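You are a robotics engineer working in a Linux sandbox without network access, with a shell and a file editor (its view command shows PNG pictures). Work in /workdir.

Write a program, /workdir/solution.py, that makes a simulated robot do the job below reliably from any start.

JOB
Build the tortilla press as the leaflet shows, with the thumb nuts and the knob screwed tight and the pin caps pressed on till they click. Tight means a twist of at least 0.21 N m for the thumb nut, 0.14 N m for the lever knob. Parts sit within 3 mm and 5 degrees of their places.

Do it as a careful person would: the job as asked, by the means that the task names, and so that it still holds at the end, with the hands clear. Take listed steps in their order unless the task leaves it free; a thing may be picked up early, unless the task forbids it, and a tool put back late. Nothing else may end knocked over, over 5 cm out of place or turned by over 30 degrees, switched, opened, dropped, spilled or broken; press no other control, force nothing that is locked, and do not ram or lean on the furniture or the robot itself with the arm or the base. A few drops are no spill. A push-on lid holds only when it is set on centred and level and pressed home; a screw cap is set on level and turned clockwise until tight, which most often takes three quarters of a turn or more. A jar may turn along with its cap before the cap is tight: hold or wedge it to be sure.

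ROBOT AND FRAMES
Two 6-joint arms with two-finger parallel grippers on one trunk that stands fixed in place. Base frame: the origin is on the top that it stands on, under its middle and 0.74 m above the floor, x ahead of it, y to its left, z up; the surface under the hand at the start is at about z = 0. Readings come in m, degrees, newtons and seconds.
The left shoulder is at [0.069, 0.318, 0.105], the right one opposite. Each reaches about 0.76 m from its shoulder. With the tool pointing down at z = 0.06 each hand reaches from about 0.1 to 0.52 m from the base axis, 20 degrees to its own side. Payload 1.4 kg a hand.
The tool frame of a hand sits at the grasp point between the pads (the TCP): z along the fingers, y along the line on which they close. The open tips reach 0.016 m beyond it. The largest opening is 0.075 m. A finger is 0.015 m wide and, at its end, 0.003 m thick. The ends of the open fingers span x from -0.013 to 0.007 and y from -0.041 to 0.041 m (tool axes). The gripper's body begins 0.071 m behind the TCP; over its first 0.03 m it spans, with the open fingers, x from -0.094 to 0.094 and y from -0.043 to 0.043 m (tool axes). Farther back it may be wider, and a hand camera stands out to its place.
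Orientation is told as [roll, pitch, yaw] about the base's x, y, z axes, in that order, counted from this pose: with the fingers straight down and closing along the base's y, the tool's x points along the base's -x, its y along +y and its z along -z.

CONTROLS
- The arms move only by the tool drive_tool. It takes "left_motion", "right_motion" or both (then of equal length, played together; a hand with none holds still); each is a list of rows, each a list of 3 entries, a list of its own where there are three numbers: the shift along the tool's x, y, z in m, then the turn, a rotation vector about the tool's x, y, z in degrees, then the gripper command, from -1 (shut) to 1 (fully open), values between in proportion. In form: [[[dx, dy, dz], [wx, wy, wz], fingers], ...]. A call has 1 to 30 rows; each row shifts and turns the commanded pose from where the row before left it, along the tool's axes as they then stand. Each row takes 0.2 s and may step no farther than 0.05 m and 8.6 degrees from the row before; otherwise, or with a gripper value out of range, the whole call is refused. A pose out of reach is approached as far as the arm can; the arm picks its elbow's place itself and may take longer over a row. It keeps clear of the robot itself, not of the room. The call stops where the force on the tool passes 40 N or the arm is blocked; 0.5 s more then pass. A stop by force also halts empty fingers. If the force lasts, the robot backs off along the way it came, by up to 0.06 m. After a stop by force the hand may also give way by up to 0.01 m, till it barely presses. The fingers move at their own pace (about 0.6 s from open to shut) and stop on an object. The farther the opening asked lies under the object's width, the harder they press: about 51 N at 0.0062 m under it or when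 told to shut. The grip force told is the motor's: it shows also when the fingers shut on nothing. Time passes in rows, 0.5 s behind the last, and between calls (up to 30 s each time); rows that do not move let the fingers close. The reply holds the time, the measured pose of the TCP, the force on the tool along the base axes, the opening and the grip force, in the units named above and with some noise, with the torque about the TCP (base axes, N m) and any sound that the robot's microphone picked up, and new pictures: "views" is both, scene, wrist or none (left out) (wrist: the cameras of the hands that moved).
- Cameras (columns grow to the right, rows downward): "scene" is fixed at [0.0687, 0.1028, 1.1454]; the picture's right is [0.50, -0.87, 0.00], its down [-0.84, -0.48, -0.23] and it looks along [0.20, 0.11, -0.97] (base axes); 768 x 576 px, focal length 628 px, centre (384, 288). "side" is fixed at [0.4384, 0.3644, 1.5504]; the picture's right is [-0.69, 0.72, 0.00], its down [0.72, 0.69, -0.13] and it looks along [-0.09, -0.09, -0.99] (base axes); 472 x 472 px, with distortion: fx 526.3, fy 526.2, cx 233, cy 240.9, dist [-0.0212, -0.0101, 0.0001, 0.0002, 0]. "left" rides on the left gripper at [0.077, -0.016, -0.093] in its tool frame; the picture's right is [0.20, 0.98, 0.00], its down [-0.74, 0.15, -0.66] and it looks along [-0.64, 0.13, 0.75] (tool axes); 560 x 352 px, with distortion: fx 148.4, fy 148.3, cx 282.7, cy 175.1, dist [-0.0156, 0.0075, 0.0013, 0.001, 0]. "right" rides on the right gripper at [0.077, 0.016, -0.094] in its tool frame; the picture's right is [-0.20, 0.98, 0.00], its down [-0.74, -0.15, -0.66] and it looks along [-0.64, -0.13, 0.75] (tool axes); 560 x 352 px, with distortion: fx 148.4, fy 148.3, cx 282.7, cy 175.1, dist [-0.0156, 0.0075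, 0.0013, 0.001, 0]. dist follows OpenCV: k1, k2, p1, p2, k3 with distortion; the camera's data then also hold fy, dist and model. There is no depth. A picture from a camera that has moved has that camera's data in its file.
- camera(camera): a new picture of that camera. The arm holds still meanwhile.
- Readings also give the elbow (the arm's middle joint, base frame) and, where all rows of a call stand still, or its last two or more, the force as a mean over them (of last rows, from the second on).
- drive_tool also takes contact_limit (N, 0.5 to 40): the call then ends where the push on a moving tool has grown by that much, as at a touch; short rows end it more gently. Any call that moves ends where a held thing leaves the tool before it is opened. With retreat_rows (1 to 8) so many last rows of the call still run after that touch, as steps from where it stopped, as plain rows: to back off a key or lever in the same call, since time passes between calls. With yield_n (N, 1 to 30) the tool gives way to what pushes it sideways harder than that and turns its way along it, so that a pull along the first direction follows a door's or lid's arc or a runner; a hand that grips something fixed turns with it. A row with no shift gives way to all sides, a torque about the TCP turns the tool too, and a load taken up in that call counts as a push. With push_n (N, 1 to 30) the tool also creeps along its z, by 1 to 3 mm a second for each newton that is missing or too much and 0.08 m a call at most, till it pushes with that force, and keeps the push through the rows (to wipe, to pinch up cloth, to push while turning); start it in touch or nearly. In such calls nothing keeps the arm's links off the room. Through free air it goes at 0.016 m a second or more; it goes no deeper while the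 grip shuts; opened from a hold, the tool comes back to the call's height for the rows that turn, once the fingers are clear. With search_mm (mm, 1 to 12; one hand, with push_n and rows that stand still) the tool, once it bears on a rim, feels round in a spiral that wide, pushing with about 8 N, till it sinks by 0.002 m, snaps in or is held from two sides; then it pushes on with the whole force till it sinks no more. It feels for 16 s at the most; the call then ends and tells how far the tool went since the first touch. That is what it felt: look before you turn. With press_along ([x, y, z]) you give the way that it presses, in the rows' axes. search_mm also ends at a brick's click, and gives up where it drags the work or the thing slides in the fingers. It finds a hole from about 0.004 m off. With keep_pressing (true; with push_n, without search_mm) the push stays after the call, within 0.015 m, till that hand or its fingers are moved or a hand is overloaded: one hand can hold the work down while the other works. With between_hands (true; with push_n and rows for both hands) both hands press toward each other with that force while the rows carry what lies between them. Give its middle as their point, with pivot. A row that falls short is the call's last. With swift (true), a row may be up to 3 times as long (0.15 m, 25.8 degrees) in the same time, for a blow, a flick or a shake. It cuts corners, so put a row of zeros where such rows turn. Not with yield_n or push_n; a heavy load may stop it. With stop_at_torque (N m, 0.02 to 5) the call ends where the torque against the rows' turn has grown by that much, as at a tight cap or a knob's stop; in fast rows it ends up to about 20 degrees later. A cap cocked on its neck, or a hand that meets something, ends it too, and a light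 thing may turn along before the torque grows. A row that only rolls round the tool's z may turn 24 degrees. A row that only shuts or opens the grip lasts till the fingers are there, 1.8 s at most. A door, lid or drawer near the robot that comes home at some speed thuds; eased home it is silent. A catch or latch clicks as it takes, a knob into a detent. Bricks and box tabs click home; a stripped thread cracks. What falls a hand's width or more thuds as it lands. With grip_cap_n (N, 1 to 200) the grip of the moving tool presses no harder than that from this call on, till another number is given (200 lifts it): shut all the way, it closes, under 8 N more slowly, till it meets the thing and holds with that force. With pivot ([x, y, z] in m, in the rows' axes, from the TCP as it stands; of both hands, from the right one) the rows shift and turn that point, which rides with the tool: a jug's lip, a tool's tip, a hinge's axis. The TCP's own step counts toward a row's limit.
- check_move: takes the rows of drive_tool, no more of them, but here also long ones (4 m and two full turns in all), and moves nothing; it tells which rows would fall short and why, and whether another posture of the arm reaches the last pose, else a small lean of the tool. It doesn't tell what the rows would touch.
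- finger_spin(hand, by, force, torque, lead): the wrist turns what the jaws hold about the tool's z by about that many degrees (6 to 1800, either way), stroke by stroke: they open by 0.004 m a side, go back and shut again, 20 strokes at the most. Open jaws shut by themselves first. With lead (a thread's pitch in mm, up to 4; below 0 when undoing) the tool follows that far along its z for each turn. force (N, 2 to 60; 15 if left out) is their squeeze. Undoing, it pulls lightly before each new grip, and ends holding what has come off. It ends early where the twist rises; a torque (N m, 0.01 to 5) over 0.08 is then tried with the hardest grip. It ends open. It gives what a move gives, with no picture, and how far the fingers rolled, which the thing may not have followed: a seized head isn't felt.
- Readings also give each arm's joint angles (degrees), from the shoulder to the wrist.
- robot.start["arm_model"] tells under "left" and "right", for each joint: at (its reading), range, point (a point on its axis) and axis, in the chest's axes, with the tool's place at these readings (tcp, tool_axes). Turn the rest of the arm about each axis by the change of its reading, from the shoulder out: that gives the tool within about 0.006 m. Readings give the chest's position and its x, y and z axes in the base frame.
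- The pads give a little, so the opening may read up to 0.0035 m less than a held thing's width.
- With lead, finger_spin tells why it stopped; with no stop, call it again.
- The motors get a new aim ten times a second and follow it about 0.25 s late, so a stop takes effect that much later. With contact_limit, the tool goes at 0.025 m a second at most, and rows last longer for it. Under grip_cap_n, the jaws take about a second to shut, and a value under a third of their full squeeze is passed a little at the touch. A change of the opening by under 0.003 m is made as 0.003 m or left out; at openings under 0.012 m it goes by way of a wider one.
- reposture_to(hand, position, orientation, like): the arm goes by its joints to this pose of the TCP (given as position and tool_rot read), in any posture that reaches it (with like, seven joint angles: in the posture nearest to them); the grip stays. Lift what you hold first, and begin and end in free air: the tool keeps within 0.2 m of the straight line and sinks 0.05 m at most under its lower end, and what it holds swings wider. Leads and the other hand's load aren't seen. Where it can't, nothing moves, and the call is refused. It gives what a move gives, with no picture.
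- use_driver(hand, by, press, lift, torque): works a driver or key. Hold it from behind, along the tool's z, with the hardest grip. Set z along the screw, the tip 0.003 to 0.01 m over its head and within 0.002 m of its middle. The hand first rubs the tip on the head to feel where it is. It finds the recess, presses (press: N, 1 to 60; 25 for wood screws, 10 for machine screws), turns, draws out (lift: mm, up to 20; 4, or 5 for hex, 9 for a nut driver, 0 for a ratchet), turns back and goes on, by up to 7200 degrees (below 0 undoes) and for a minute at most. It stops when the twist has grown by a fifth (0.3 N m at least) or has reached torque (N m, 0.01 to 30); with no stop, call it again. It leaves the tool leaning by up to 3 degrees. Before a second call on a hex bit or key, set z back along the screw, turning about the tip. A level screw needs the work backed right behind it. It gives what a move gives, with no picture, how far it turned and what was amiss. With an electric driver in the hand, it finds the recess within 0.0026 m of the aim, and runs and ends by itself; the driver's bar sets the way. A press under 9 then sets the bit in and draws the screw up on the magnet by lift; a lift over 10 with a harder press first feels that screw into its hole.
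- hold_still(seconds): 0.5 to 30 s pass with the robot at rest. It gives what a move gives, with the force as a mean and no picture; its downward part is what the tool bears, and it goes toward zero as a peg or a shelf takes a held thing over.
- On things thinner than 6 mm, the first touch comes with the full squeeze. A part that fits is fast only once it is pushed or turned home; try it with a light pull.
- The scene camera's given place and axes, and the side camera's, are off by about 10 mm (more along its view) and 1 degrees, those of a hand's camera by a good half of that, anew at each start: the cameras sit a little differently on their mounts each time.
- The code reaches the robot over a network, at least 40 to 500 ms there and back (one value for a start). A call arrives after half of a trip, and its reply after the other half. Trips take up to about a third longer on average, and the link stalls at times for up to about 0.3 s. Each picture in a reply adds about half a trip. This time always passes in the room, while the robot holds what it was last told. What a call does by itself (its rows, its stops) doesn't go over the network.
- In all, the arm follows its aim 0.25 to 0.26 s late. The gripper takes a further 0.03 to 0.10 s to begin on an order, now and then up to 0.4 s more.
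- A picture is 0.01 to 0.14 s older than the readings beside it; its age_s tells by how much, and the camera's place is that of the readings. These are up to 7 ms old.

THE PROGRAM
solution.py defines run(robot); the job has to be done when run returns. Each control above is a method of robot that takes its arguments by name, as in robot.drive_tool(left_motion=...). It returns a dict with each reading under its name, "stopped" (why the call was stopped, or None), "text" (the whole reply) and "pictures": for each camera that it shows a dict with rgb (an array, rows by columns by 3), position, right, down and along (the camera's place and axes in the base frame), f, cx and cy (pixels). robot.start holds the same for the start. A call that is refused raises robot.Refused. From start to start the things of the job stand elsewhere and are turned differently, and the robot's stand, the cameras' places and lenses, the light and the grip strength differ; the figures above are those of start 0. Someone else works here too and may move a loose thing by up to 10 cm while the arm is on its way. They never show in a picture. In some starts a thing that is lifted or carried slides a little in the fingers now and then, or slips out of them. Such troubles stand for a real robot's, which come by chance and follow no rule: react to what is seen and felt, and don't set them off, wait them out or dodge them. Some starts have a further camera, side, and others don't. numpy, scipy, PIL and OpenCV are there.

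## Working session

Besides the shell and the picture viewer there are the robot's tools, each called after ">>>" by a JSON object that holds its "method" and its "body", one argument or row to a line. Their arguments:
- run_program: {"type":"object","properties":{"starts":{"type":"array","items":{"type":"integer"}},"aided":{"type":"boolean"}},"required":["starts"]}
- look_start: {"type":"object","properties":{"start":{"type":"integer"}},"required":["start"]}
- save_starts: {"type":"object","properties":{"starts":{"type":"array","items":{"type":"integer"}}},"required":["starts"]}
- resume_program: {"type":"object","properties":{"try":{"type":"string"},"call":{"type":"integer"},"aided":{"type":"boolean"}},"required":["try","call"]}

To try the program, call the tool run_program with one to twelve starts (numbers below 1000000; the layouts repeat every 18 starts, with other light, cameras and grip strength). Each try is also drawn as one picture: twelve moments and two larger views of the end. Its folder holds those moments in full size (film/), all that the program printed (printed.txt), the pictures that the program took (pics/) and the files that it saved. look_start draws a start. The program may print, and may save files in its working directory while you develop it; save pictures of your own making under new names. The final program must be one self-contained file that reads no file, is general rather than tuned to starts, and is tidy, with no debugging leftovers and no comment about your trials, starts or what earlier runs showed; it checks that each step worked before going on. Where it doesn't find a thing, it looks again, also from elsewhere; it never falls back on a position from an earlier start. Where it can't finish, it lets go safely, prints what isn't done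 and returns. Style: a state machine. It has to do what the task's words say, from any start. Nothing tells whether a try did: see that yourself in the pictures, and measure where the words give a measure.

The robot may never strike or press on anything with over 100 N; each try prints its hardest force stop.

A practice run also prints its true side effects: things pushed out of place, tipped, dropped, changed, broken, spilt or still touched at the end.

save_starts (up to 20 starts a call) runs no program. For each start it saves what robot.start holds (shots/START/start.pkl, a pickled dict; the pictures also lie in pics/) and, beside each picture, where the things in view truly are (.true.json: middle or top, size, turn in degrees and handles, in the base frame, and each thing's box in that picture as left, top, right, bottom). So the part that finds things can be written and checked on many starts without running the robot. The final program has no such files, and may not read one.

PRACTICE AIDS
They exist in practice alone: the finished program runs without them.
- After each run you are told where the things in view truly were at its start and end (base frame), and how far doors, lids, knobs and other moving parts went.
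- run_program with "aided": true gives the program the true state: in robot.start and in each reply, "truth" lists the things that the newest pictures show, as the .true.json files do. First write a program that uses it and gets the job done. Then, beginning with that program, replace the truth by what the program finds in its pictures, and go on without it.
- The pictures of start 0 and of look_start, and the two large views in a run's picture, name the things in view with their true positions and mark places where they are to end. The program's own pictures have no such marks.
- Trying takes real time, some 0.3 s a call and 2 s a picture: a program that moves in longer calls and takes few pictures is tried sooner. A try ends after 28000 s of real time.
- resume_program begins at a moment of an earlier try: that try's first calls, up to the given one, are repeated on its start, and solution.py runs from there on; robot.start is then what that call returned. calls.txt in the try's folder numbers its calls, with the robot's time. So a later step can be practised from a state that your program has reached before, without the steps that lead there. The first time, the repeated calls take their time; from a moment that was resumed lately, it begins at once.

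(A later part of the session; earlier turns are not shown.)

```bash
cd /workdir; cat src/s10*; cat src/s11*
```

```text
# ---------------------------------------------------------------------------------------------
# Choosing hands, grips and places
# ---------------------------------------------------------------------------------------------

HOVER = 0.035
WIDE, NARROW = 0.014, 0.007
STROKE_STEP = 12
SNAP_FORCE = 18.0
FURTHER_RELAY = 12.0

# grip: the hand in the thing's frame. way: along which it leaves. place: where the thing goes.
Move = namedtuple("Move", "cost arm thing grip way place is_relay")
Strokes = namedtuple("Strokes", "cost arm axis grip sweep")
Options = namedtuple("Options", "poses ways costs")


def cheapest(poses, ways, costs):
    """Keeps the cheapest option in each row."""
    rows, best = np.arange(len(costs)), costs.argmin(1)
    return Options(poses[rows, best], np.broadcast_to(ways, costs.shape + (3,))[rows, best], costs[rows, best])


def yielding(arm, qs, way):
    """A cost for how far the aims must lie beyond the hand to press along way."""
    aims = qs + joint_torques(qs, [(6, PINCH, way * SNAP_FORCE)]) * (1 / NM_PER_DEGREE + arm.joints.sag)
    lead = norm((chain(aims)[-1] - chain(qs)[-1])[:, :3, 3])
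    return 2 * (lead / 0.1) ** 2 + 5 * ramp(arm.slack(aims), 2, -4)


class Planner(Finder):
    def room(self, arm, opening, without, alone=False):
        """An empty hand's space with the other arm parked, or left out."""
        space, other = self.space(arm, opening, without, carrying=False), self.other(arm)
        space.other = None if alone else other.balls(self.parking(other), FULL_OPENING)
        return space

    def rate_picks(self, arm, thing, T, ask=False, tumbled=False):
        """For each grip, the best way to take a thing lying at T: from above, or about along the fingers."""
        how = HANDLING[thing.kind]
        space = self.room(arm, how.width + WIDE, [] if tumbled else [thing])
        grips, extras = map(np.array, zip(*(TUMBLED_GRIPS[thing.kind] if tumbled else how.grips)))
        poses = T @ how.turns @ grips[:, None]
        backs = unit(np.maximum(-poses[..., :3, 2], (-1, -1, 0.65)))
        poses, ways = np.concatenate([poses, poses], 1), np.concatenate([np.broadcast_to(Z, backs.shape), backs], 1)
        costs = space.rate(poses, ways, HOVER) + 2 * (1 - ways[..., 2])
        if ask:
            costs[self.barred(space, poses, ways, costs + extras[:, None])] = np.inf
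        return cheapest(poses, ways, costs)

    def barred(self, space, poses, ways, costs):
        """Which picks to drop: those near an arm's foot, but for a few that the robot says it allows."""
        arm, near, allowed = space.arm, np.isfinite(costs), 0
        qs = arm.solve(raised(poses[near][:, None], (HOVER, HOVER / 2, 0), ways[near][:, None]))
        near[near.copy()] = np.minimum(space.zone_gap(qs[:, 0]), space.zone_gap(qs[:, -1])) < 0.022
        worth = near & (costs < costs[~near].min(initial=np.inf))
        for i in np.argsort(np.where(worth, costs, np.inf), None)[:min(worth.sum(), 30)]:
            i = np.unravel_index(i, costs.shape)
            for each in self.arms:
                self.park(each)
            if abs(arm.opening - space.opening) > 1 * MM:
                self.set_fingers(arm, space.opening)
            outward = unit(min(((poses[i] - mount)[:3, 3] * (1, 1, 0) for mount in MOUNTS.values()), key=norm))
            hover, grip = arm.solve(raised(raised(poses[i], (HOVER, 0), ways[i]), -0.003, outward))
            outside = space.nudged(hover, outward * 0.08)
            stations = [arm.q, OVERLOOK + SWIVEL * outside[0] / 2, outside]
            if self.permits(arm, [*np.linspace(*stations[:2], 8)[1:], *np.linspace(*stations[1:], 8)[1:], hover, grip]):
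                near[i], allowed = False, allowed + 1
                if allowed == 4:
                    break
        return near

    def rate_puts(self, arm, thing, T, pin=None):
        """For each grip, the best way to bring a thing to T.

        A close fit needs a bent elbow, and a cap the other hand on its pin.
        """
        how = HANDLING[thing.kind]
        poses, way = T @ how.seat_turns @ grip_poses(thing.kind)[:, None], T[:3, :3] @ how.way
        costs = self.room(arm, how.width + NARROW, [thing], pin).rate(poses, way, how.travel)
        good = np.isfinite(costs)
        if thing.kind in SWIVELLING:
            elbows = np.minimum(*(arm.solve(raised(poses[good], height))[:, 2] for height in (0, how.travel)))
            costs[good] += 8 * ramp(elbows, -35, -62) ** 2
        if pin:
            costs[good] += self.rate_pairs(arm, poses[good], pin)[1].min(0, initial=np.inf)
        return cheapest(poses, way, costs)

    def rate_holds(self, arm, thing):
        """The ways to take hold of a pin's head or a cap where it sits."""
        space = self.room(arm, HANDLING[thing.kind].width + WIDE, [thing], alone=True)
        poses = thing.pose @ ANY_ROLL @ np.array([grip.pose for grip in HOLDS[thing.kind]])[:, None]
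        costs = space.rate(poses, -poses[..., :3, 2], HOVER)
        return poses[np.isfinite(costs)], costs[np.isfinite(costs)]

    def rate_pairs(self, arm, poses, pin):
        """The other hand's holds on a pin, and the cost of each with each of this hand's poses at the cap."""
        other, way = self.other(arm), pin.pose[:3, 1]
        if not len(poses) or arm.side * way[1] > 0:
            return [], np.zeros((0, len(poses)))
        holds, costs = self.rate_holds(other, pin)
        if not len(holds):
            return [], np.zeros((0, len(poses)))
        qs, other_qs = arm.solve(poses), other.solve(holds)
        balls, (others, radii) = arm.balls(qs, 0.03), other.balls(other_qs, 0.03)
        gaps = np.array([ball_clearance(*balls, centres, radii) for centres in others])
        costs = (costs + yielding(other, other_qs, -way))[:, None] + yielding(arm, qs, way)
        return holds, np.where(gaps > 0.004, costs + 3 * ramp(gaps, 0.025, 0) ** 2, np.inf)

    def plan_move(self, things, T, pin=None):
        """The best move of one of things to T, or else to a place from which it can go on to T."""
        puts = {arm: self.rate_puts(arm, things[0], T, pin) for arm in self.arms}
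        picks = {(thing, arm): self.rate_picks(arm, thing, thing.pose, ask=True)
                 for thing in things for arm in self.arms}
        move = min((self.join(arm, thing, picks[thing, arm], puts[arm]) for thing, arm in picks),
                   key=lambda move: move.cost)
        if move.cost > 4 + min(options.costs.min() for options in puts.values()):
            for thing in things:
                relay = self.plan_relay(thing, {arm: picks[thing, arm] for arm in self.arms}, puts)
                move = relay if relay and relay.cost + 2 < move.cost else move
        if move.cost > 100:
            raise Trouble(f"no grip takes the {things[0].kind} to its place")
        return move

    def join(self, arm, thing, picks, puts):
        costs = picks.costs + puts.costs + grip_costs(thing.kind)
        i = costs.argmin()
        grip = inv(thing.pose) @ picks.poses[i]
        return Move(costs[i], arm, thing, grip, picks.ways[i], puts.poses[i] @ inv(grip), False)

    def plan_regrip(self, thing):
        """The best grip on a part where it sits."""
        picks = {arm: self.rate_picks(arm, thing, thing.pose) for arm in self.arms}
        move = min((self.join(arm, thing, picks[arm], picks[arm]) for arm in self.arms), key=lambda move: move.cost)
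        if move.cost > 100:
            raise Trouble(f"no hand can take the {thing.kind} again")
        return move

    def vacant_spots(self, thing):
        """Poses at which a thing could lie on the table, and how far from everything else."""
        cells = grid(np.arange(80) * 0.01, np.arange(-100, 100) * 0.01, [0.005])
        gaps = np.minimum((self.walls - cells @ WALL_WAYS.T).min(1), cells[:, 0])
        for shape, T in [(t.shape, t.pose) for t in self.things if t is not thing] + [(STAND, np.eye(4))]:
            for height in (0, 0.03):
                gaps = np.minimum(gaps, shape_distance(shape, apply(inv(T), cells + Z * height)))
        random = np.random.default_rng(len(self.belief.frames) + int(self.reply["t"]))
        spots = stands(random.uniform((0.05, -0.7, 0), (0.62, 0.7, 360), (12000, 3))) @ GUISES[thing.kind][0].lying
        spans = zip(thing.shape.low[:2], thing.shape.high[:2])
        body = grid(*(np.linspace(a, b, 2 + int((b - a) / 0.02)) for a, b in spans), [0])
        i, j = np.moveaxis(np.rint(apply(spots, body)[..., :2] / 0.01).astype(int), -1, 0)
        room = gaps.reshape(80, 200)[np.clip(i, 0, 79), np.clip(j + 100, 0, 199)].min(1)
        return spots[room > 0.015], room[room > 0.015]

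    def plan_relay(self, thing, picks, puts):
        """A move to a free place on the table, where some hand can take the thing anew."""
        spots, room = self.vacant_spots(thing)
        puts = {arm: options._replace(costs=np.minimum(options.costs, options.costs.min() + FURTHER_RELAY))
                for arm, options in puts.items()}
        turns = HANDLING[thing.kind].turns
        poses = turns[turns[:, 2, 2] > 0.99][::1 + len(turns) // 12] @ grip_poses(thing.kind)[:, None]
        spots, room = (values[:300000 // poses[..., 0, 0].size] for values in (spots, room))
        first, second = [], []
        for arm in self.arms:
            into, tools = inv(arm.foot.pose), spots[:, None, None] @ poses
            slack = np.minimum(*(arm.slack(unchain(into @ shift(z=z) @ tools) - arm.joints.offsets)
                                 for z in (0, HOVER)))
            costs = 2 * ramp(slack.max(2), 12, 0) ** 2 + 1e3 * (slack.max(2) < 3) + grip_costs(thing.kind)
            first.append((costs + picks[arm].costs).min(1))
            second.append((costs + puts[arm].costs).min(1))
        extras = 2 * ramp(room, 0.045, 0.01) ** 2 + 2 * norm(spots[:, :3, 3] - thing.centre)
        hopes = np.min(first, 0) + np.min(second, 0) + extras
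        best = None
        for i in np.argsort(hopes)[:25]:
            if hopes[i] > (best.cost - 0.7 if best else 100):
                break
            there = {arm: self.rate_picks(arm, thing, spots[i]) for arm in self.arms}
            move = min((self.join(arm, thing, picks[arm], there[arm]) for arm in self.arms), key=lambda m: m.cost)
            cost = move.cost + extras[i] + min(self.join(arm, thing, there[arm], puts[arm]).cost for arm in self.arms)
            if cost < (best.cost if best else 100):
                best = move._replace(cost=cost, is_relay=True)
        return best

    def plan_set_down(self, arm):
        """The move that puts what a hand holds upright on a free place near by, if there is one."""
        thing, how = arm.held, HANDLING[arm.held.kind]
        spots, room = self.vacant_spots(thing)
        costs = 2 * ramp(room, 0.045, 0.01) ** 2 + 5 * norm(spots[:, :3, 3] - thing.centre)
        poses = spots[:, None] @ how.turns[::1 + len(how.turns) // 12] @ inv(thing.local)
        costs = np.where((arm.slack(arm.solve(poses)) > 8) & (poses[..., 2, 2] < -0.4), costs[:, None], np.inf)
        likeliest = costs.argsort(None)[:300]
        poses, costs = poses.reshape(-1, 4, 4)[likeliest], costs.ravel()[likeliest]
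        costs += self.room(arm, how.width + WIDE, [thing]).rate(poses, Z, HOVER)
        if np.isfinite(costs).any():
            return Move(costs.min(), arm, thing, inv(thing.local), Z, poses[costs.argmin()] @ thing.local, True)
        return None

    def plan_righting(self, thing):
        """The best grip on a part that has tumbled."""
        moves = []
        for arm in self.arms:
            poses, ways, costs = self.rate_picks(arm, thing, thing.pose, ask=True, tumbled=True)
            costs = costs + 2 * (1 + poses[:, 2, 2]) + [grip.cost for grip in TUMBLED_GRIPS[thing.kind]]
            i = costs.argmin()
            moves.append(Move(costs[i], arm, thing, inv(thing.pose) @ poses[i], ways[i], thing.pose, True))
        move = min(moves, key=lambda move: move.cost)
        if move.cost > 100:
            raise Trouble(f"no hand can take the tumbled {thing.kind}")
        return move

    def plan_hand_over(self, arm):
        """A posture in which a hand offers its part, and the grip by which the other hand can take it there."""
        thing, other, how = arm.held, self.other(arm), HANDLING[arm.held.kind]
        random, poses = np.random.default_rng(int(self.reply["t"])), np.tile(shift(), (6000, 1, 1))
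        poses[:, :3, :3] = Rotation.from_quat(random.normal(size=(len(poses), 4))).as_matrix()
        poses[:, :3, 3] = random.uniform((0.22, -0.12, 0.12), (0.45, 0.12, 0.26), (len(poses), 3))
        qs = arm.solve(poses)
        qs = qs[arm.slack(qs) > 10][:300]
        qs = qs[self.space(arm).clearance(qs) > 0.03]
        grips = how.turns @ grip_poses(thing.kind)[:, None]
        in_reach = other.slack(other.solve((arm.frames(qs)[-1] @ thing.local)[:, None, None] @ grips)) > 8
        plans = []
        for q in qs[np.argsort(-in_reach.sum((1, 2)))[:40]]:
            with arm.supposing(q):
                poses, space = thing.pose @ grips, self.space(other, how.width + WIDE, [thing])
                costs = space.rate(poses, -poses[..., :3, 2], HOVER) + 3 * grip_costs(thing.kind)[:, None]
                plans.append((costs.min(), q, grips.reshape(-1, 4, 4)[costs.argmin()]))
        cost, q, grip = min(plans, key=lambda plan: plan[0], default=(np.inf, None, None))
        if cost > 100:
            raise Trouble(f"the hands cannot pass the {thing.kind} over")
        return q, grip

    def plan_strokes(self, thing, T):
        """The hand and grip that can turn a part at its seat T farthest in one stroke."""
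        plans = []
        for arm in self.arms:
            axes, grips = T @ turn(2, -np.arange(0, 360, STROKE_STEP)), grip_poses(thing.kind)
            space = self.room(arm, HANDLING[thing.kind].width + WIDE, [thing])
            poses = axes @ grips[:, None]
            costs = space.rate(poses, Z, 0.02)
            costs[np.isfinite(costs)] += 3 * (space.zone_gap(arm.solve(poses[np.isfinite(costs)])) < 0.02)
            for limit, extra in ((2.6, 0), (6, 10)):
                runs = np.stack([np.roll(costs < limit, -k, 1) for k in range(len(axes))], -1).cumprod(-1).sum(-1)
                for grip, run, cost in zip(grips, runs, grip_costs(thing.kind)):
                    sweep = min(run.max() - 1, 15) * STROKE_STEP
                    if sweep > 0:
                        start = (run.argmax() + (run.max() - 1 - sweep // STROKE_STEP) // 2) % len(axes)
                        plans.append(Strokes(200 / sweep + cost + extra, arm, axes[start], grip, sweep))
        if not plans:
            raise Trouble(f"no hand can turn the {thing.kind}")
        return min(plans, key=lambda plan: plan.cost)


# ---------------------------------------------------------------------------------------------
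# Picking, placing, pressing and screwing
# ---------------------------------------------------------------------------------------------

FULL_GRIP, LIGHT_GRIP = 200, {"nut": 25, "knob": 19}
SEATED, TIGHT = 0.17, {"nut": 0.35, "knob": 0.25}
WIGGLE = (0.4, -0.4, 0.4, -0.4, 0.4, -0.4, 0.35, -0.25, 0.12, 0)
LEAD, HARDEST_PUSH = 0.012, 6


class Hands(Planner):
    def drive(self, plans, **options):
        stopped = super().drive(plans, **options)
        for arm in self.arms:
            if arm.held and arm.width < (min(HANDLING[arm.held.kind].widths) - 8) * MM:
                thing = self.unload(arm, None)
                self.forget(thing)
                raise Trouble(f"the {thing.kind} slipped out of the fingers")
        return stopped

    def feel(self, arm, thing):
        """Checks that the shut fingers have the thing between them."""
        misses = arm.width / MM - np.array(HANDLING[thing.kind].widths)
        if not np.any((misses > -5) & (misses < 3)):
            raise Trouble(f"the fingers closed to {arm.width:.4f} m on the {thing.kind}")

    def unload(self, arm, parent):
        thing, arm.held, arm.joints.load = arm.held, None, []
        thing.hand_to(parent)
        return thing

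    def close_in(self, arm, thing, grip, way, distance):
        """From that far off along way, looks once more and brings the open fingers round a thing."""
        self.settle(arm, raised(thing.pose @ grip, 0.8 * distance, way), 2 * MM, tries=2)
        self.look(arm, thing)
        if self.slide(arm, raised(thing.pose @ grip, 0.003, way)):
            raise Trouble(f"the hand met something on its way to the {thing.kind}")
        self.settle(arm, thing.pose @ grip, 1 * MM, tries=3)

    def squeeze(self, arm, thing):
        if self.drive({arm: [(arm.aim, SHUT)] * 2}, grip_cap_n=FULL_GRIP):
            raise Trouble("the fingers were stopped")
        if arm.width < (min(HANDLING[thing.kind].widths) - 12) * MM and thing is not self.other(arm).held:
            self.forget(thing)
        self.feel(arm, thing)

    def grasp(self, arm, thing, grip, way):
        """Takes a thing into the hand, from the hover over it."""
        self.close_in(arm, thing, grip, way, HOVER)
        self.squeeze(arm, thing)
        slip = untwist(inv(arm.hand.pose) @ thing.pose @ grip) * (1, 0, 1, 0, 1, 0)
        thing.put(arm.hand, twist(slip) @ inv(squared(grip)), spread(0.01, 0.01))
        thing.blur(thing.looseness((0.8, 0.3, 0.6), (0.7, 1.5, 0.7), arm.hand.pose @ shift(z=0.008)))
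        centre = apply(thing.local, CENTRES_OF_MASS.get(thing.kind, thing.shape.middle))
        arm.held, arm.joints.load = thing, [(6, centre, MASSES[thing.kind] * GRAVITY)]
        thing.lie, thing.floor, thing.lie_proofs = 0, None, None

    def take_hold(self, arm, thing, grip):
        """Grips a pin's head or a cap where it sits."""
        way = -(thing.pose @ grip)[:3, 2]
        thing.blur(spread((0.3, 3, 0.3), (0.5, 5, 0.5)))
        self.travel(arm, self.reach(arm, raised(thing.pose @ grip, HOVER, way)), HANDLING[thing.kind].width + WIDE)
        self.look(arm, thing, thing.parent)
        self.close_in(arm, thing, grip, way, HOVER)
        self.squeeze(arm, thing)

    def let_go(self, arm, parent=None):
        """Eases off and opens the fingers a little."""
        if arm.held:
            self.unload(arm, parent)
        plan = self.rows_through(arm, [arm.q], 0.01)
        aim = plan[-1][0]
        self.drive({arm: plan + [(aim, arm.opening)] + [(aim, min(arm.width + NARROW + 1 * MM, FULL_OPENING))] * 2})

    def draw_off(self, arm, way):
        """Moves straight out along way or, where that is cramped, along the way with the most room and headroom."""
        aside = [unit(ring(disc(1, corners=8), slope)) for slope in (1, 0.15)]
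        ways = np.vstack([way, Z, -arm.hand.pose[:3, 2], *aside])
        poses = raised(arm.hand.pose, np.linspace(0, HOVER, 8)[1:], ways[:, None])
        qs = arm.solve(np.concatenate([poses, raised(poses[:, -1:], 0.03)], 1))
        reached = np.cumprod(arm.slack(qs) > 0, 1) > 0
        scores = np.full(reached.shape, -1 * MM)
        scores[reached] = np.minimum(self.space(arm).clearance(qs[reached]), 2 * MM)
        best = (scores[:, :-1].sum(1) + 0.05 * scores[:, -1] + 6 * MM * (np.arange(len(ways)) == 0)).argmax()
        if reached[best, 0] and self.slide(arm, poses[best][reached[best, :-1]][-1]):
            raise Trouble(f"the {arm.name} hand did not come free")

    def holding_at(self, arm, T):
        return T @ inv(arm.held.local)

    def align(self, arm, viewers, anchor, seat, *guides):
        """Looks and corrects until the held part stands at seat in anchor's frame."""
        for _ in range(4):
            for viewer in viewers:
                self.look(viewer, arm.held, anchor, *guides)
            T = self.holding_at(arm, anchor.pose @ seat)
            if self.miss(arm, T) < 0.7 * MM:
                return
            self.settle(arm, T, 0.7 * MM, tries=3)

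    def wiggle_to(self, arm, T, push=None):
        """Goes over to a pose near by under a fading wiggle; may push with a force as well."""
        q = self.reach(arm, T)
        shares = np.minimum(np.arange(1, len(WIGGLE) + 1) / 6, 1)
        aims = arm.aim + np.outer(shares, arm.command(q, push) - arm.aim) + np.outer(WIGGLE, quiet_dither(q))
        return self.drive({arm: [(aim, arm.opening) for aim in aims]})

    def short_of(self, arm, T, way):
        """How far the held part's keys have yet to go along way until the hand is at T."""
        keys = apply(arm.held.local, HANDLING[arm.held.kind].keys)
        return ((apply(T, keys) - apply(arm.hand.pose, keys)) @ way).max()

    def work_in(self, arm, T, way, rim):
        """Works the held part along way until the hand is at T; tells how far short it stays.

        Stuck on the rim, which lies that far before T, it taps round about; past it, it pushes harder.
        What the other hand gives way, if it holds the counterpart, is not counted as gained.
        """
        other, key = self.other(arm), apply(arm.held.local, HANDLING[arm.held.kind].keys[0])
        taps, stood = list(T @ arm.held.local @ TAPS[arm.held.kind] @ inv(arm.held.local)), other.hand.pose

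        def still_to_go():
            return self.short_of(arm, T, way) + (other.hand.pose - stood)[:3, 3] @ way

        force, short = 0.0, still_to_go()
        while short > 1 * MM:
            aimed = max(short - LEAD, 0 if arm.held.kind in SWIVELLING else -0.002)
            if self.wiggle_to(arm, raised(T, aimed, -way), force * way):
                break
            before, short = short, still_to_go()
            on_rim = short > rim - max(0.0025, rim / 7)
            if before - short > 0.003 and short - aimed < 0.0055:
                force = max(force - 1, 0)
            elif short < 0.0025 or (on_rim and not taps) or (force == HARDEST_PUSH and before - short < 1 * MM):
                break
            elif on_rim:
                lag = apply(T, key) - apply(arm.hand.pose, key)
                T, force = raised(taps.pop(0), 0.6, np.clip(lag - way * (lag @ way), -0.003, 0.003)), 0.0
                self.wiggle_to(arm, raised(T, max(rim, short) + 0.003, -way))
                short = still_to_go()
            else:
                force = min(force + 1.5, HARDEST_PUSH)
        return short

    def press_together(self, pushes):
        """Pushes each hand along its way, harder and harder, until a snap is heard."""
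        postures, snaps = {arm: arm.q for arm in pushes}, self.snaps

        def lean_in(force, rows):
            aims = {arm: arm.command(postures[arm], way * force) for arm, way in pushes.items()}
            rows = max(rows, *(int(np.abs(aims[arm] - arm.aim).sum() / 6) + 1 for arm in pushes))
            shares = np.r_[np.arange(1, rows + 1) / rows, 1, 1]
            return self.drive({arm: [(arm.aim + (aims[arm] - arm.aim) * share, arm.opening) for share in shares]
                               for arm in pushes})

        for force in (5, 10, 13, 15, 17, 19, 21):
            if lean_in(force, 4) or self.snaps > snaps:
                break
        lean_in(0, 8)

    def swing(self, arm, axis, grip, start, end, stride):
        """The aims that turn the hand about the z of axis from one angle to another."""
        angles = np.linspace(start, end, 1 + max(1, int(np.ceil(abs(end - start) / stride))))[1:]
        return [arm.command(q) for q in self.reach(arm, axis @ turn(2, angles) @ grip)]

    def stroke(self, arm, thing, axis, grip, sweep, torque=None):
        """Grips and turns clockwise; tells whether the torque rose, and the pose that it turned axis to.

        Up to a given torque it turns slowly; else quickly, with a grip that slips before the thread can strip.
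        """
        if torque:
            sweep, stride, options = min(sweep, 56), 2, dict(stop_at_torque=torque, grip_cap_n=FULL_GRIP)
        else:
            stride, options = 15, dict(stop_at_torque=SEATED, grip_cap_n=LIGHT_GRIP[thing.kind], swift=True)
        aims = [arm.aim] + self.swing(arm, axis, grip, 0, -sweep, stride)
        stopped = self.drive({arm: [(aim, SHUT) for aim in aims]}, **options)
        self.feel(arm, thing)
        return "torque" in (stopped or ""), inv(axis) @ arm.hand.pose @ inv(grip)

    def swing_back(self, arm, thing, axis, grip, angle, lead):
        """Opens and turns back, aiming ahead by lead for the joints' friction; gives the lead for next time."""
        aims = [arm.aim] * 2 + [aim + lead for aim in self.swing(arm, axis, grip, -angle, 0, 18)]
        if self.drive({arm: [(aim, HANDLING[thing.kind].width + WIDE) for aim in aims]}, swift=True):
            raise Trouble(f"the hand met something round the {thing.kind}")
        return np.clip(lead + 0.7 * (self.reach(arm, axis @ grip) - arm.q), -STICTION, STICTION)
```

```bash
cd /workdir; grep -n "STATE\|TROUBLE\|Trouble\|== " runs/056_start126/log.txt | tail -60 | cut -c1-200; echo; sed -n 1,8p runs/056_start126/log.txt | cut -c1-200; cat dev/x16.py | head -80
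```

```text
981:[497 1008s] STATE recover thumb nut 4
996:[500 1010s] STATE put_away thumb nut 4
997:[500 1010s] STATE set_down thumb nut 4
1017:[511 1032s] STATE choose thumb nut 4
1063:[520 1060s] STATE fetch thumb nut 4
1080:[531 1089s] STATE fit thumb nut 4
1115:[548 1126s] STATE tighten thumb nut 4
1199:[605 1311s] STATE tick_off thumb nut 4
1202:[606 1312s] STATE choose plate
1214:[607 1312s] STATE fetch plate
1230:[619 1342s] STATE fit plate
1291:[647 1409s] STATE tick_off plate
1294:[648 1411s] STATE review hinge pin
1357:[678 1487s] STATE review hinge pin
1412:[704 1554s] STATE review hinge pin
1425:[708 1562s] STATE choose hinge pin
1434:[709 1562s] STATE fetch hinge pin
1449:[719 1586s] STATE fit hinge pin
1512:[746 1650s] STATE tick_off hinge pin
1515:[747 1652s] STATE choose hinge cap
1526:[748 1652s] STATE fetch hinge cap
1544:[759 1680s] STATE fit hinge cap
1619:[796 1766s] STATE review hinge cap
1632:[800 1778s] STATE tick_off hinge cap
1635:[801 1780s] STATE choose wear pad
1644:[802 1780s] STATE fetch wear pad
1662:[813 1809s] STATE fit wear pad
1691:[824 1836s] STATE tick_off wear pad
1694:[825 1838s] STATE choose lever
1702:[826 1838s] STATE fetch lever
1718:[838 1867s] STATE fit lever
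1783:[869 1949s] STATE tick_off lever
1786:[870 1950s] STATE review lever pin
1799:[874 1959s] STATE choose lever pin
1808:[875 1959s] STATE fetch lever pin
1824:[887 1990s] STATE fit lever pin
1890:[917 2066s] STATE tick_off lever pin
1893:[918 2068s] STATE choose lever cap
1901:[919 2068s] STATE fetch lever cap
1918:[930 2094s] STATE fit lever cap
2018:[970 2196s] STATE press lever cap
2045:[990 2245s] TROUBLE the fingers closed to 0.0066 m on the cap
2046:[990 2245s] STATE recover lever cap
2053:[996 2261s] STATE press lever cap
2076:[1012 2302s] TROUBLE the fingers closed to 0.0066 m on the cap
2077:[1012 2302s] STATE recover lever cap
2084:[1018 2319s] STATE press lever cap
2108:[1035 2364s] TROUBLE the fingers closed to 0.0066 m on the cap
2109:[1035 2364s] STATE recover lever cap
2116:[1041 2383s] STATE press lever cap
2139:[1057 2422s] TROUBLE the fingers closed to 0.0066 m on the cap
2140:[1057 2422s] STATE recover lever cap
2147:[1063 2438s] STATE press lever cap
2159:[1071 2460s] TROUBLE the fingers closed to 0.0290 m on the pin
2160:[1071 2460s] STATE recover lever cap
2164:[1074 2469s] STATE press lever cap
2189:[1092 2516s] TROUBLE the fingers closed to 0.0066 m on the cap
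2190:[1092 2516s] STATE recover lever cap
2198:[1099 2534s] STATE press lever cap
2199:[1099 2534s] TROUBLE the hands cannot hold the cap and its pin

[0 0s] STATE survey lever bracket
[1 1s] picture left crept 0.2 
[2 2s] picture right crept 0.0 
[3 2s] SCAN found [('base', [370.0, 248.0]), ('leaflet', [632.0, 238.0]), ('pad', [123.0, -97.0]), ('hinge', [162.0, 367.0]), ('rest', [392.0, 417.0]), ('lever', [528.0, -122.0]), ('fork', [339.0, -16
[4 2s]    see base OK 0.55/360 d [ 14.3  -8.4 -11.7  -0.1  -0.4   0.4] sd [0.87 1.03 4.95 0.45 0.46 0.33] 0.22s
[4 2s]    see lever OK 0.65/96 d [-0.2 -0.2  0.1 -0.  -0.  -0. ] sd [0.87 1.25 3.51 0.41 0.4  0.23] 0.04s
[4 2s]    see hinge OK 0.75/143 d [-0.   0.5 -1.3  0.   0.1  0. ] sd [0.75 0.79 3.46 0.38 0.36 0.24] 0.04s
[4 2s]    see fork OK 0.56/106 d [-0.2  0.2 -0.5  0.   0.  -0. ] sd [0.84 0.99 2.9  0.3  0.36 0.32] 0.03s
# whole job with checkpoints at each tick_off / survey end
def _wrap(name):
    f=getattr(Job,name)
    def g(self):
        L('STATE',name,self.step.name); t0=time.process_time()
        try: r=f(self)
        except Trouble as e:
            L('TROUBLE',e); DEV['troubles']=DEV.get('troubles',0)+1
            if DEV['troubles']>=TROUBLES: L('ABORT'); checkpoint(self,self,'abort'); return None
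            raise
        if DEV['calls']>CALLS: L('ABORT calls'); return None
        if name=='choose': m=self.move; L('MOVE',m.arm.name,round(m.cost,2),'relay' if m.is_relay else '',m.thing.centre/MM,'way',m.way,'grip',mmdeg(m.grip).round(0),f'{time.process_time()-t0:.1f}s')
        if name in('tick_off','survey','set_down','tighten') or (name=='fit' and self.step.kind in SCREWED+('cap',)): checkpoint(self,self,f'{name} done={self.done}')
        if name=='finish': self.picture('scene'); [self.picture(a.name) for a in self.arms]
        if name=='tick_off' and self.done>=LAST: return None
        return r
    setattr(Job,name,g)
for _n in 'survey tick_off choose fetch put_away hand_over set_down fit refit tighten press review recover finish give_up'.split(): _wrap(_n)
def _after(cls,name,report):
    f=getattr(cls,name)
    def g(self,*a,**k):
        t0=time.process_time(); r=f(self,*a,**k); report(self,r,time.process_time()-t0,*a,**k); return r
    setattr(cls,name,g)
_after(Finder,'watch',lambda s,r,t,arm,*a,**k:L('WATCH',arm.name,r,(inv(s.base.pose)@arm.camera.pose)[:3,3]/MM,f'{t:.1f}s'))
_after(Hands,'short_of',lambda s,r,t,arm,T,way:L('WORK',round(r/MM,1),mmdeg(inv(T@arm.held.local)@arm.held.pose)))
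_after(Hands,'work_in',lambda s,r,t,*a:L('SHORT',round(r/MM,1)))
_after(Fitter,'screw',lambda s,r,t,th,arm,ax,g,sw:L('SCREWED',arm.name,sw,'lean',round(np.degrees(np.arccos(-g[2,2])))))
_after(Hands,'stroke',lambda s,r,t,arm,th,*a:L('STROKE',a[-1],r[0],round(heading(r[1])),r[1][:3,3]/MM,'left',round(s.thread_left(th)/MM,1)))
_after(Fitter,'take_again',lambda s,r,t,thing,*a:L('RETAKEN',thing.kind))
_after(Finder,'tell_lie',lambda s,r,t,p,v,th:L('LIE',r,th.kind,th.lie,th.lie_proofs,'el',round(np.degrees(np.arcsin(unit(v.pose[:3,3]-th.centre)[2]))),'d',round(norm(v.pose[:3,3]-th.centre)/MM),f'{t:.1f}s'))
_sits=sits
def sits(thing,T,above=0.0):
    r=_sits(thing,T,above); k=HANDLING[thing.kind].keys; who=sys._getframe(1).f_code.co_name
    if who in('insert','check_seat') or not r: L('SITS',who,r,round(norm(apply(inv(T)@thing.pose,k)-k).max()/MM,1),mmdeg(inv(T)@thing.pose))
    return r
_look=Finder.look
def look(self,arm,*w,**k):
    r=_look(self,arm,*w,**k)
    if sys._getframe(1).f_code.co_name=='review':
        st=[s for s in LEAFLET if s.kind==w[0].kind][0]; L('ASIDE',arm.name,r,apply(inv(self.base.pose@st.seat)@w[0].pose,HANDLING[st.kind].keys)[:,1]/MM)
    return r
Finder.look=look
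def run(robot):
    job=restore(robot)
    if job is None: job=Job(robot); state=job.survey
    else:
        if 'base' not in vars(job):
            job.base=job.fitted['base']; job.snaps=0; job.tight=False
            for n,a in(('wear pad','plate'),('knob','lever')):
                if n in job.fitted: job.fitted[n].hand_to(job.fitted[a])
        job.attempts=0; state=job.next_step; job.upset|={globals().get('FORGET')}-{None}
        for t in job.loose(globals().get('FORGET')): job.forget(t)
        if job.done==len(LEAFLET): job.done-=1; job.tight=True
    try: job.run(state)
    except Exception:
        import traceback; traceback.print_exc(file=_LOG); _LOG.flush(); raise
```

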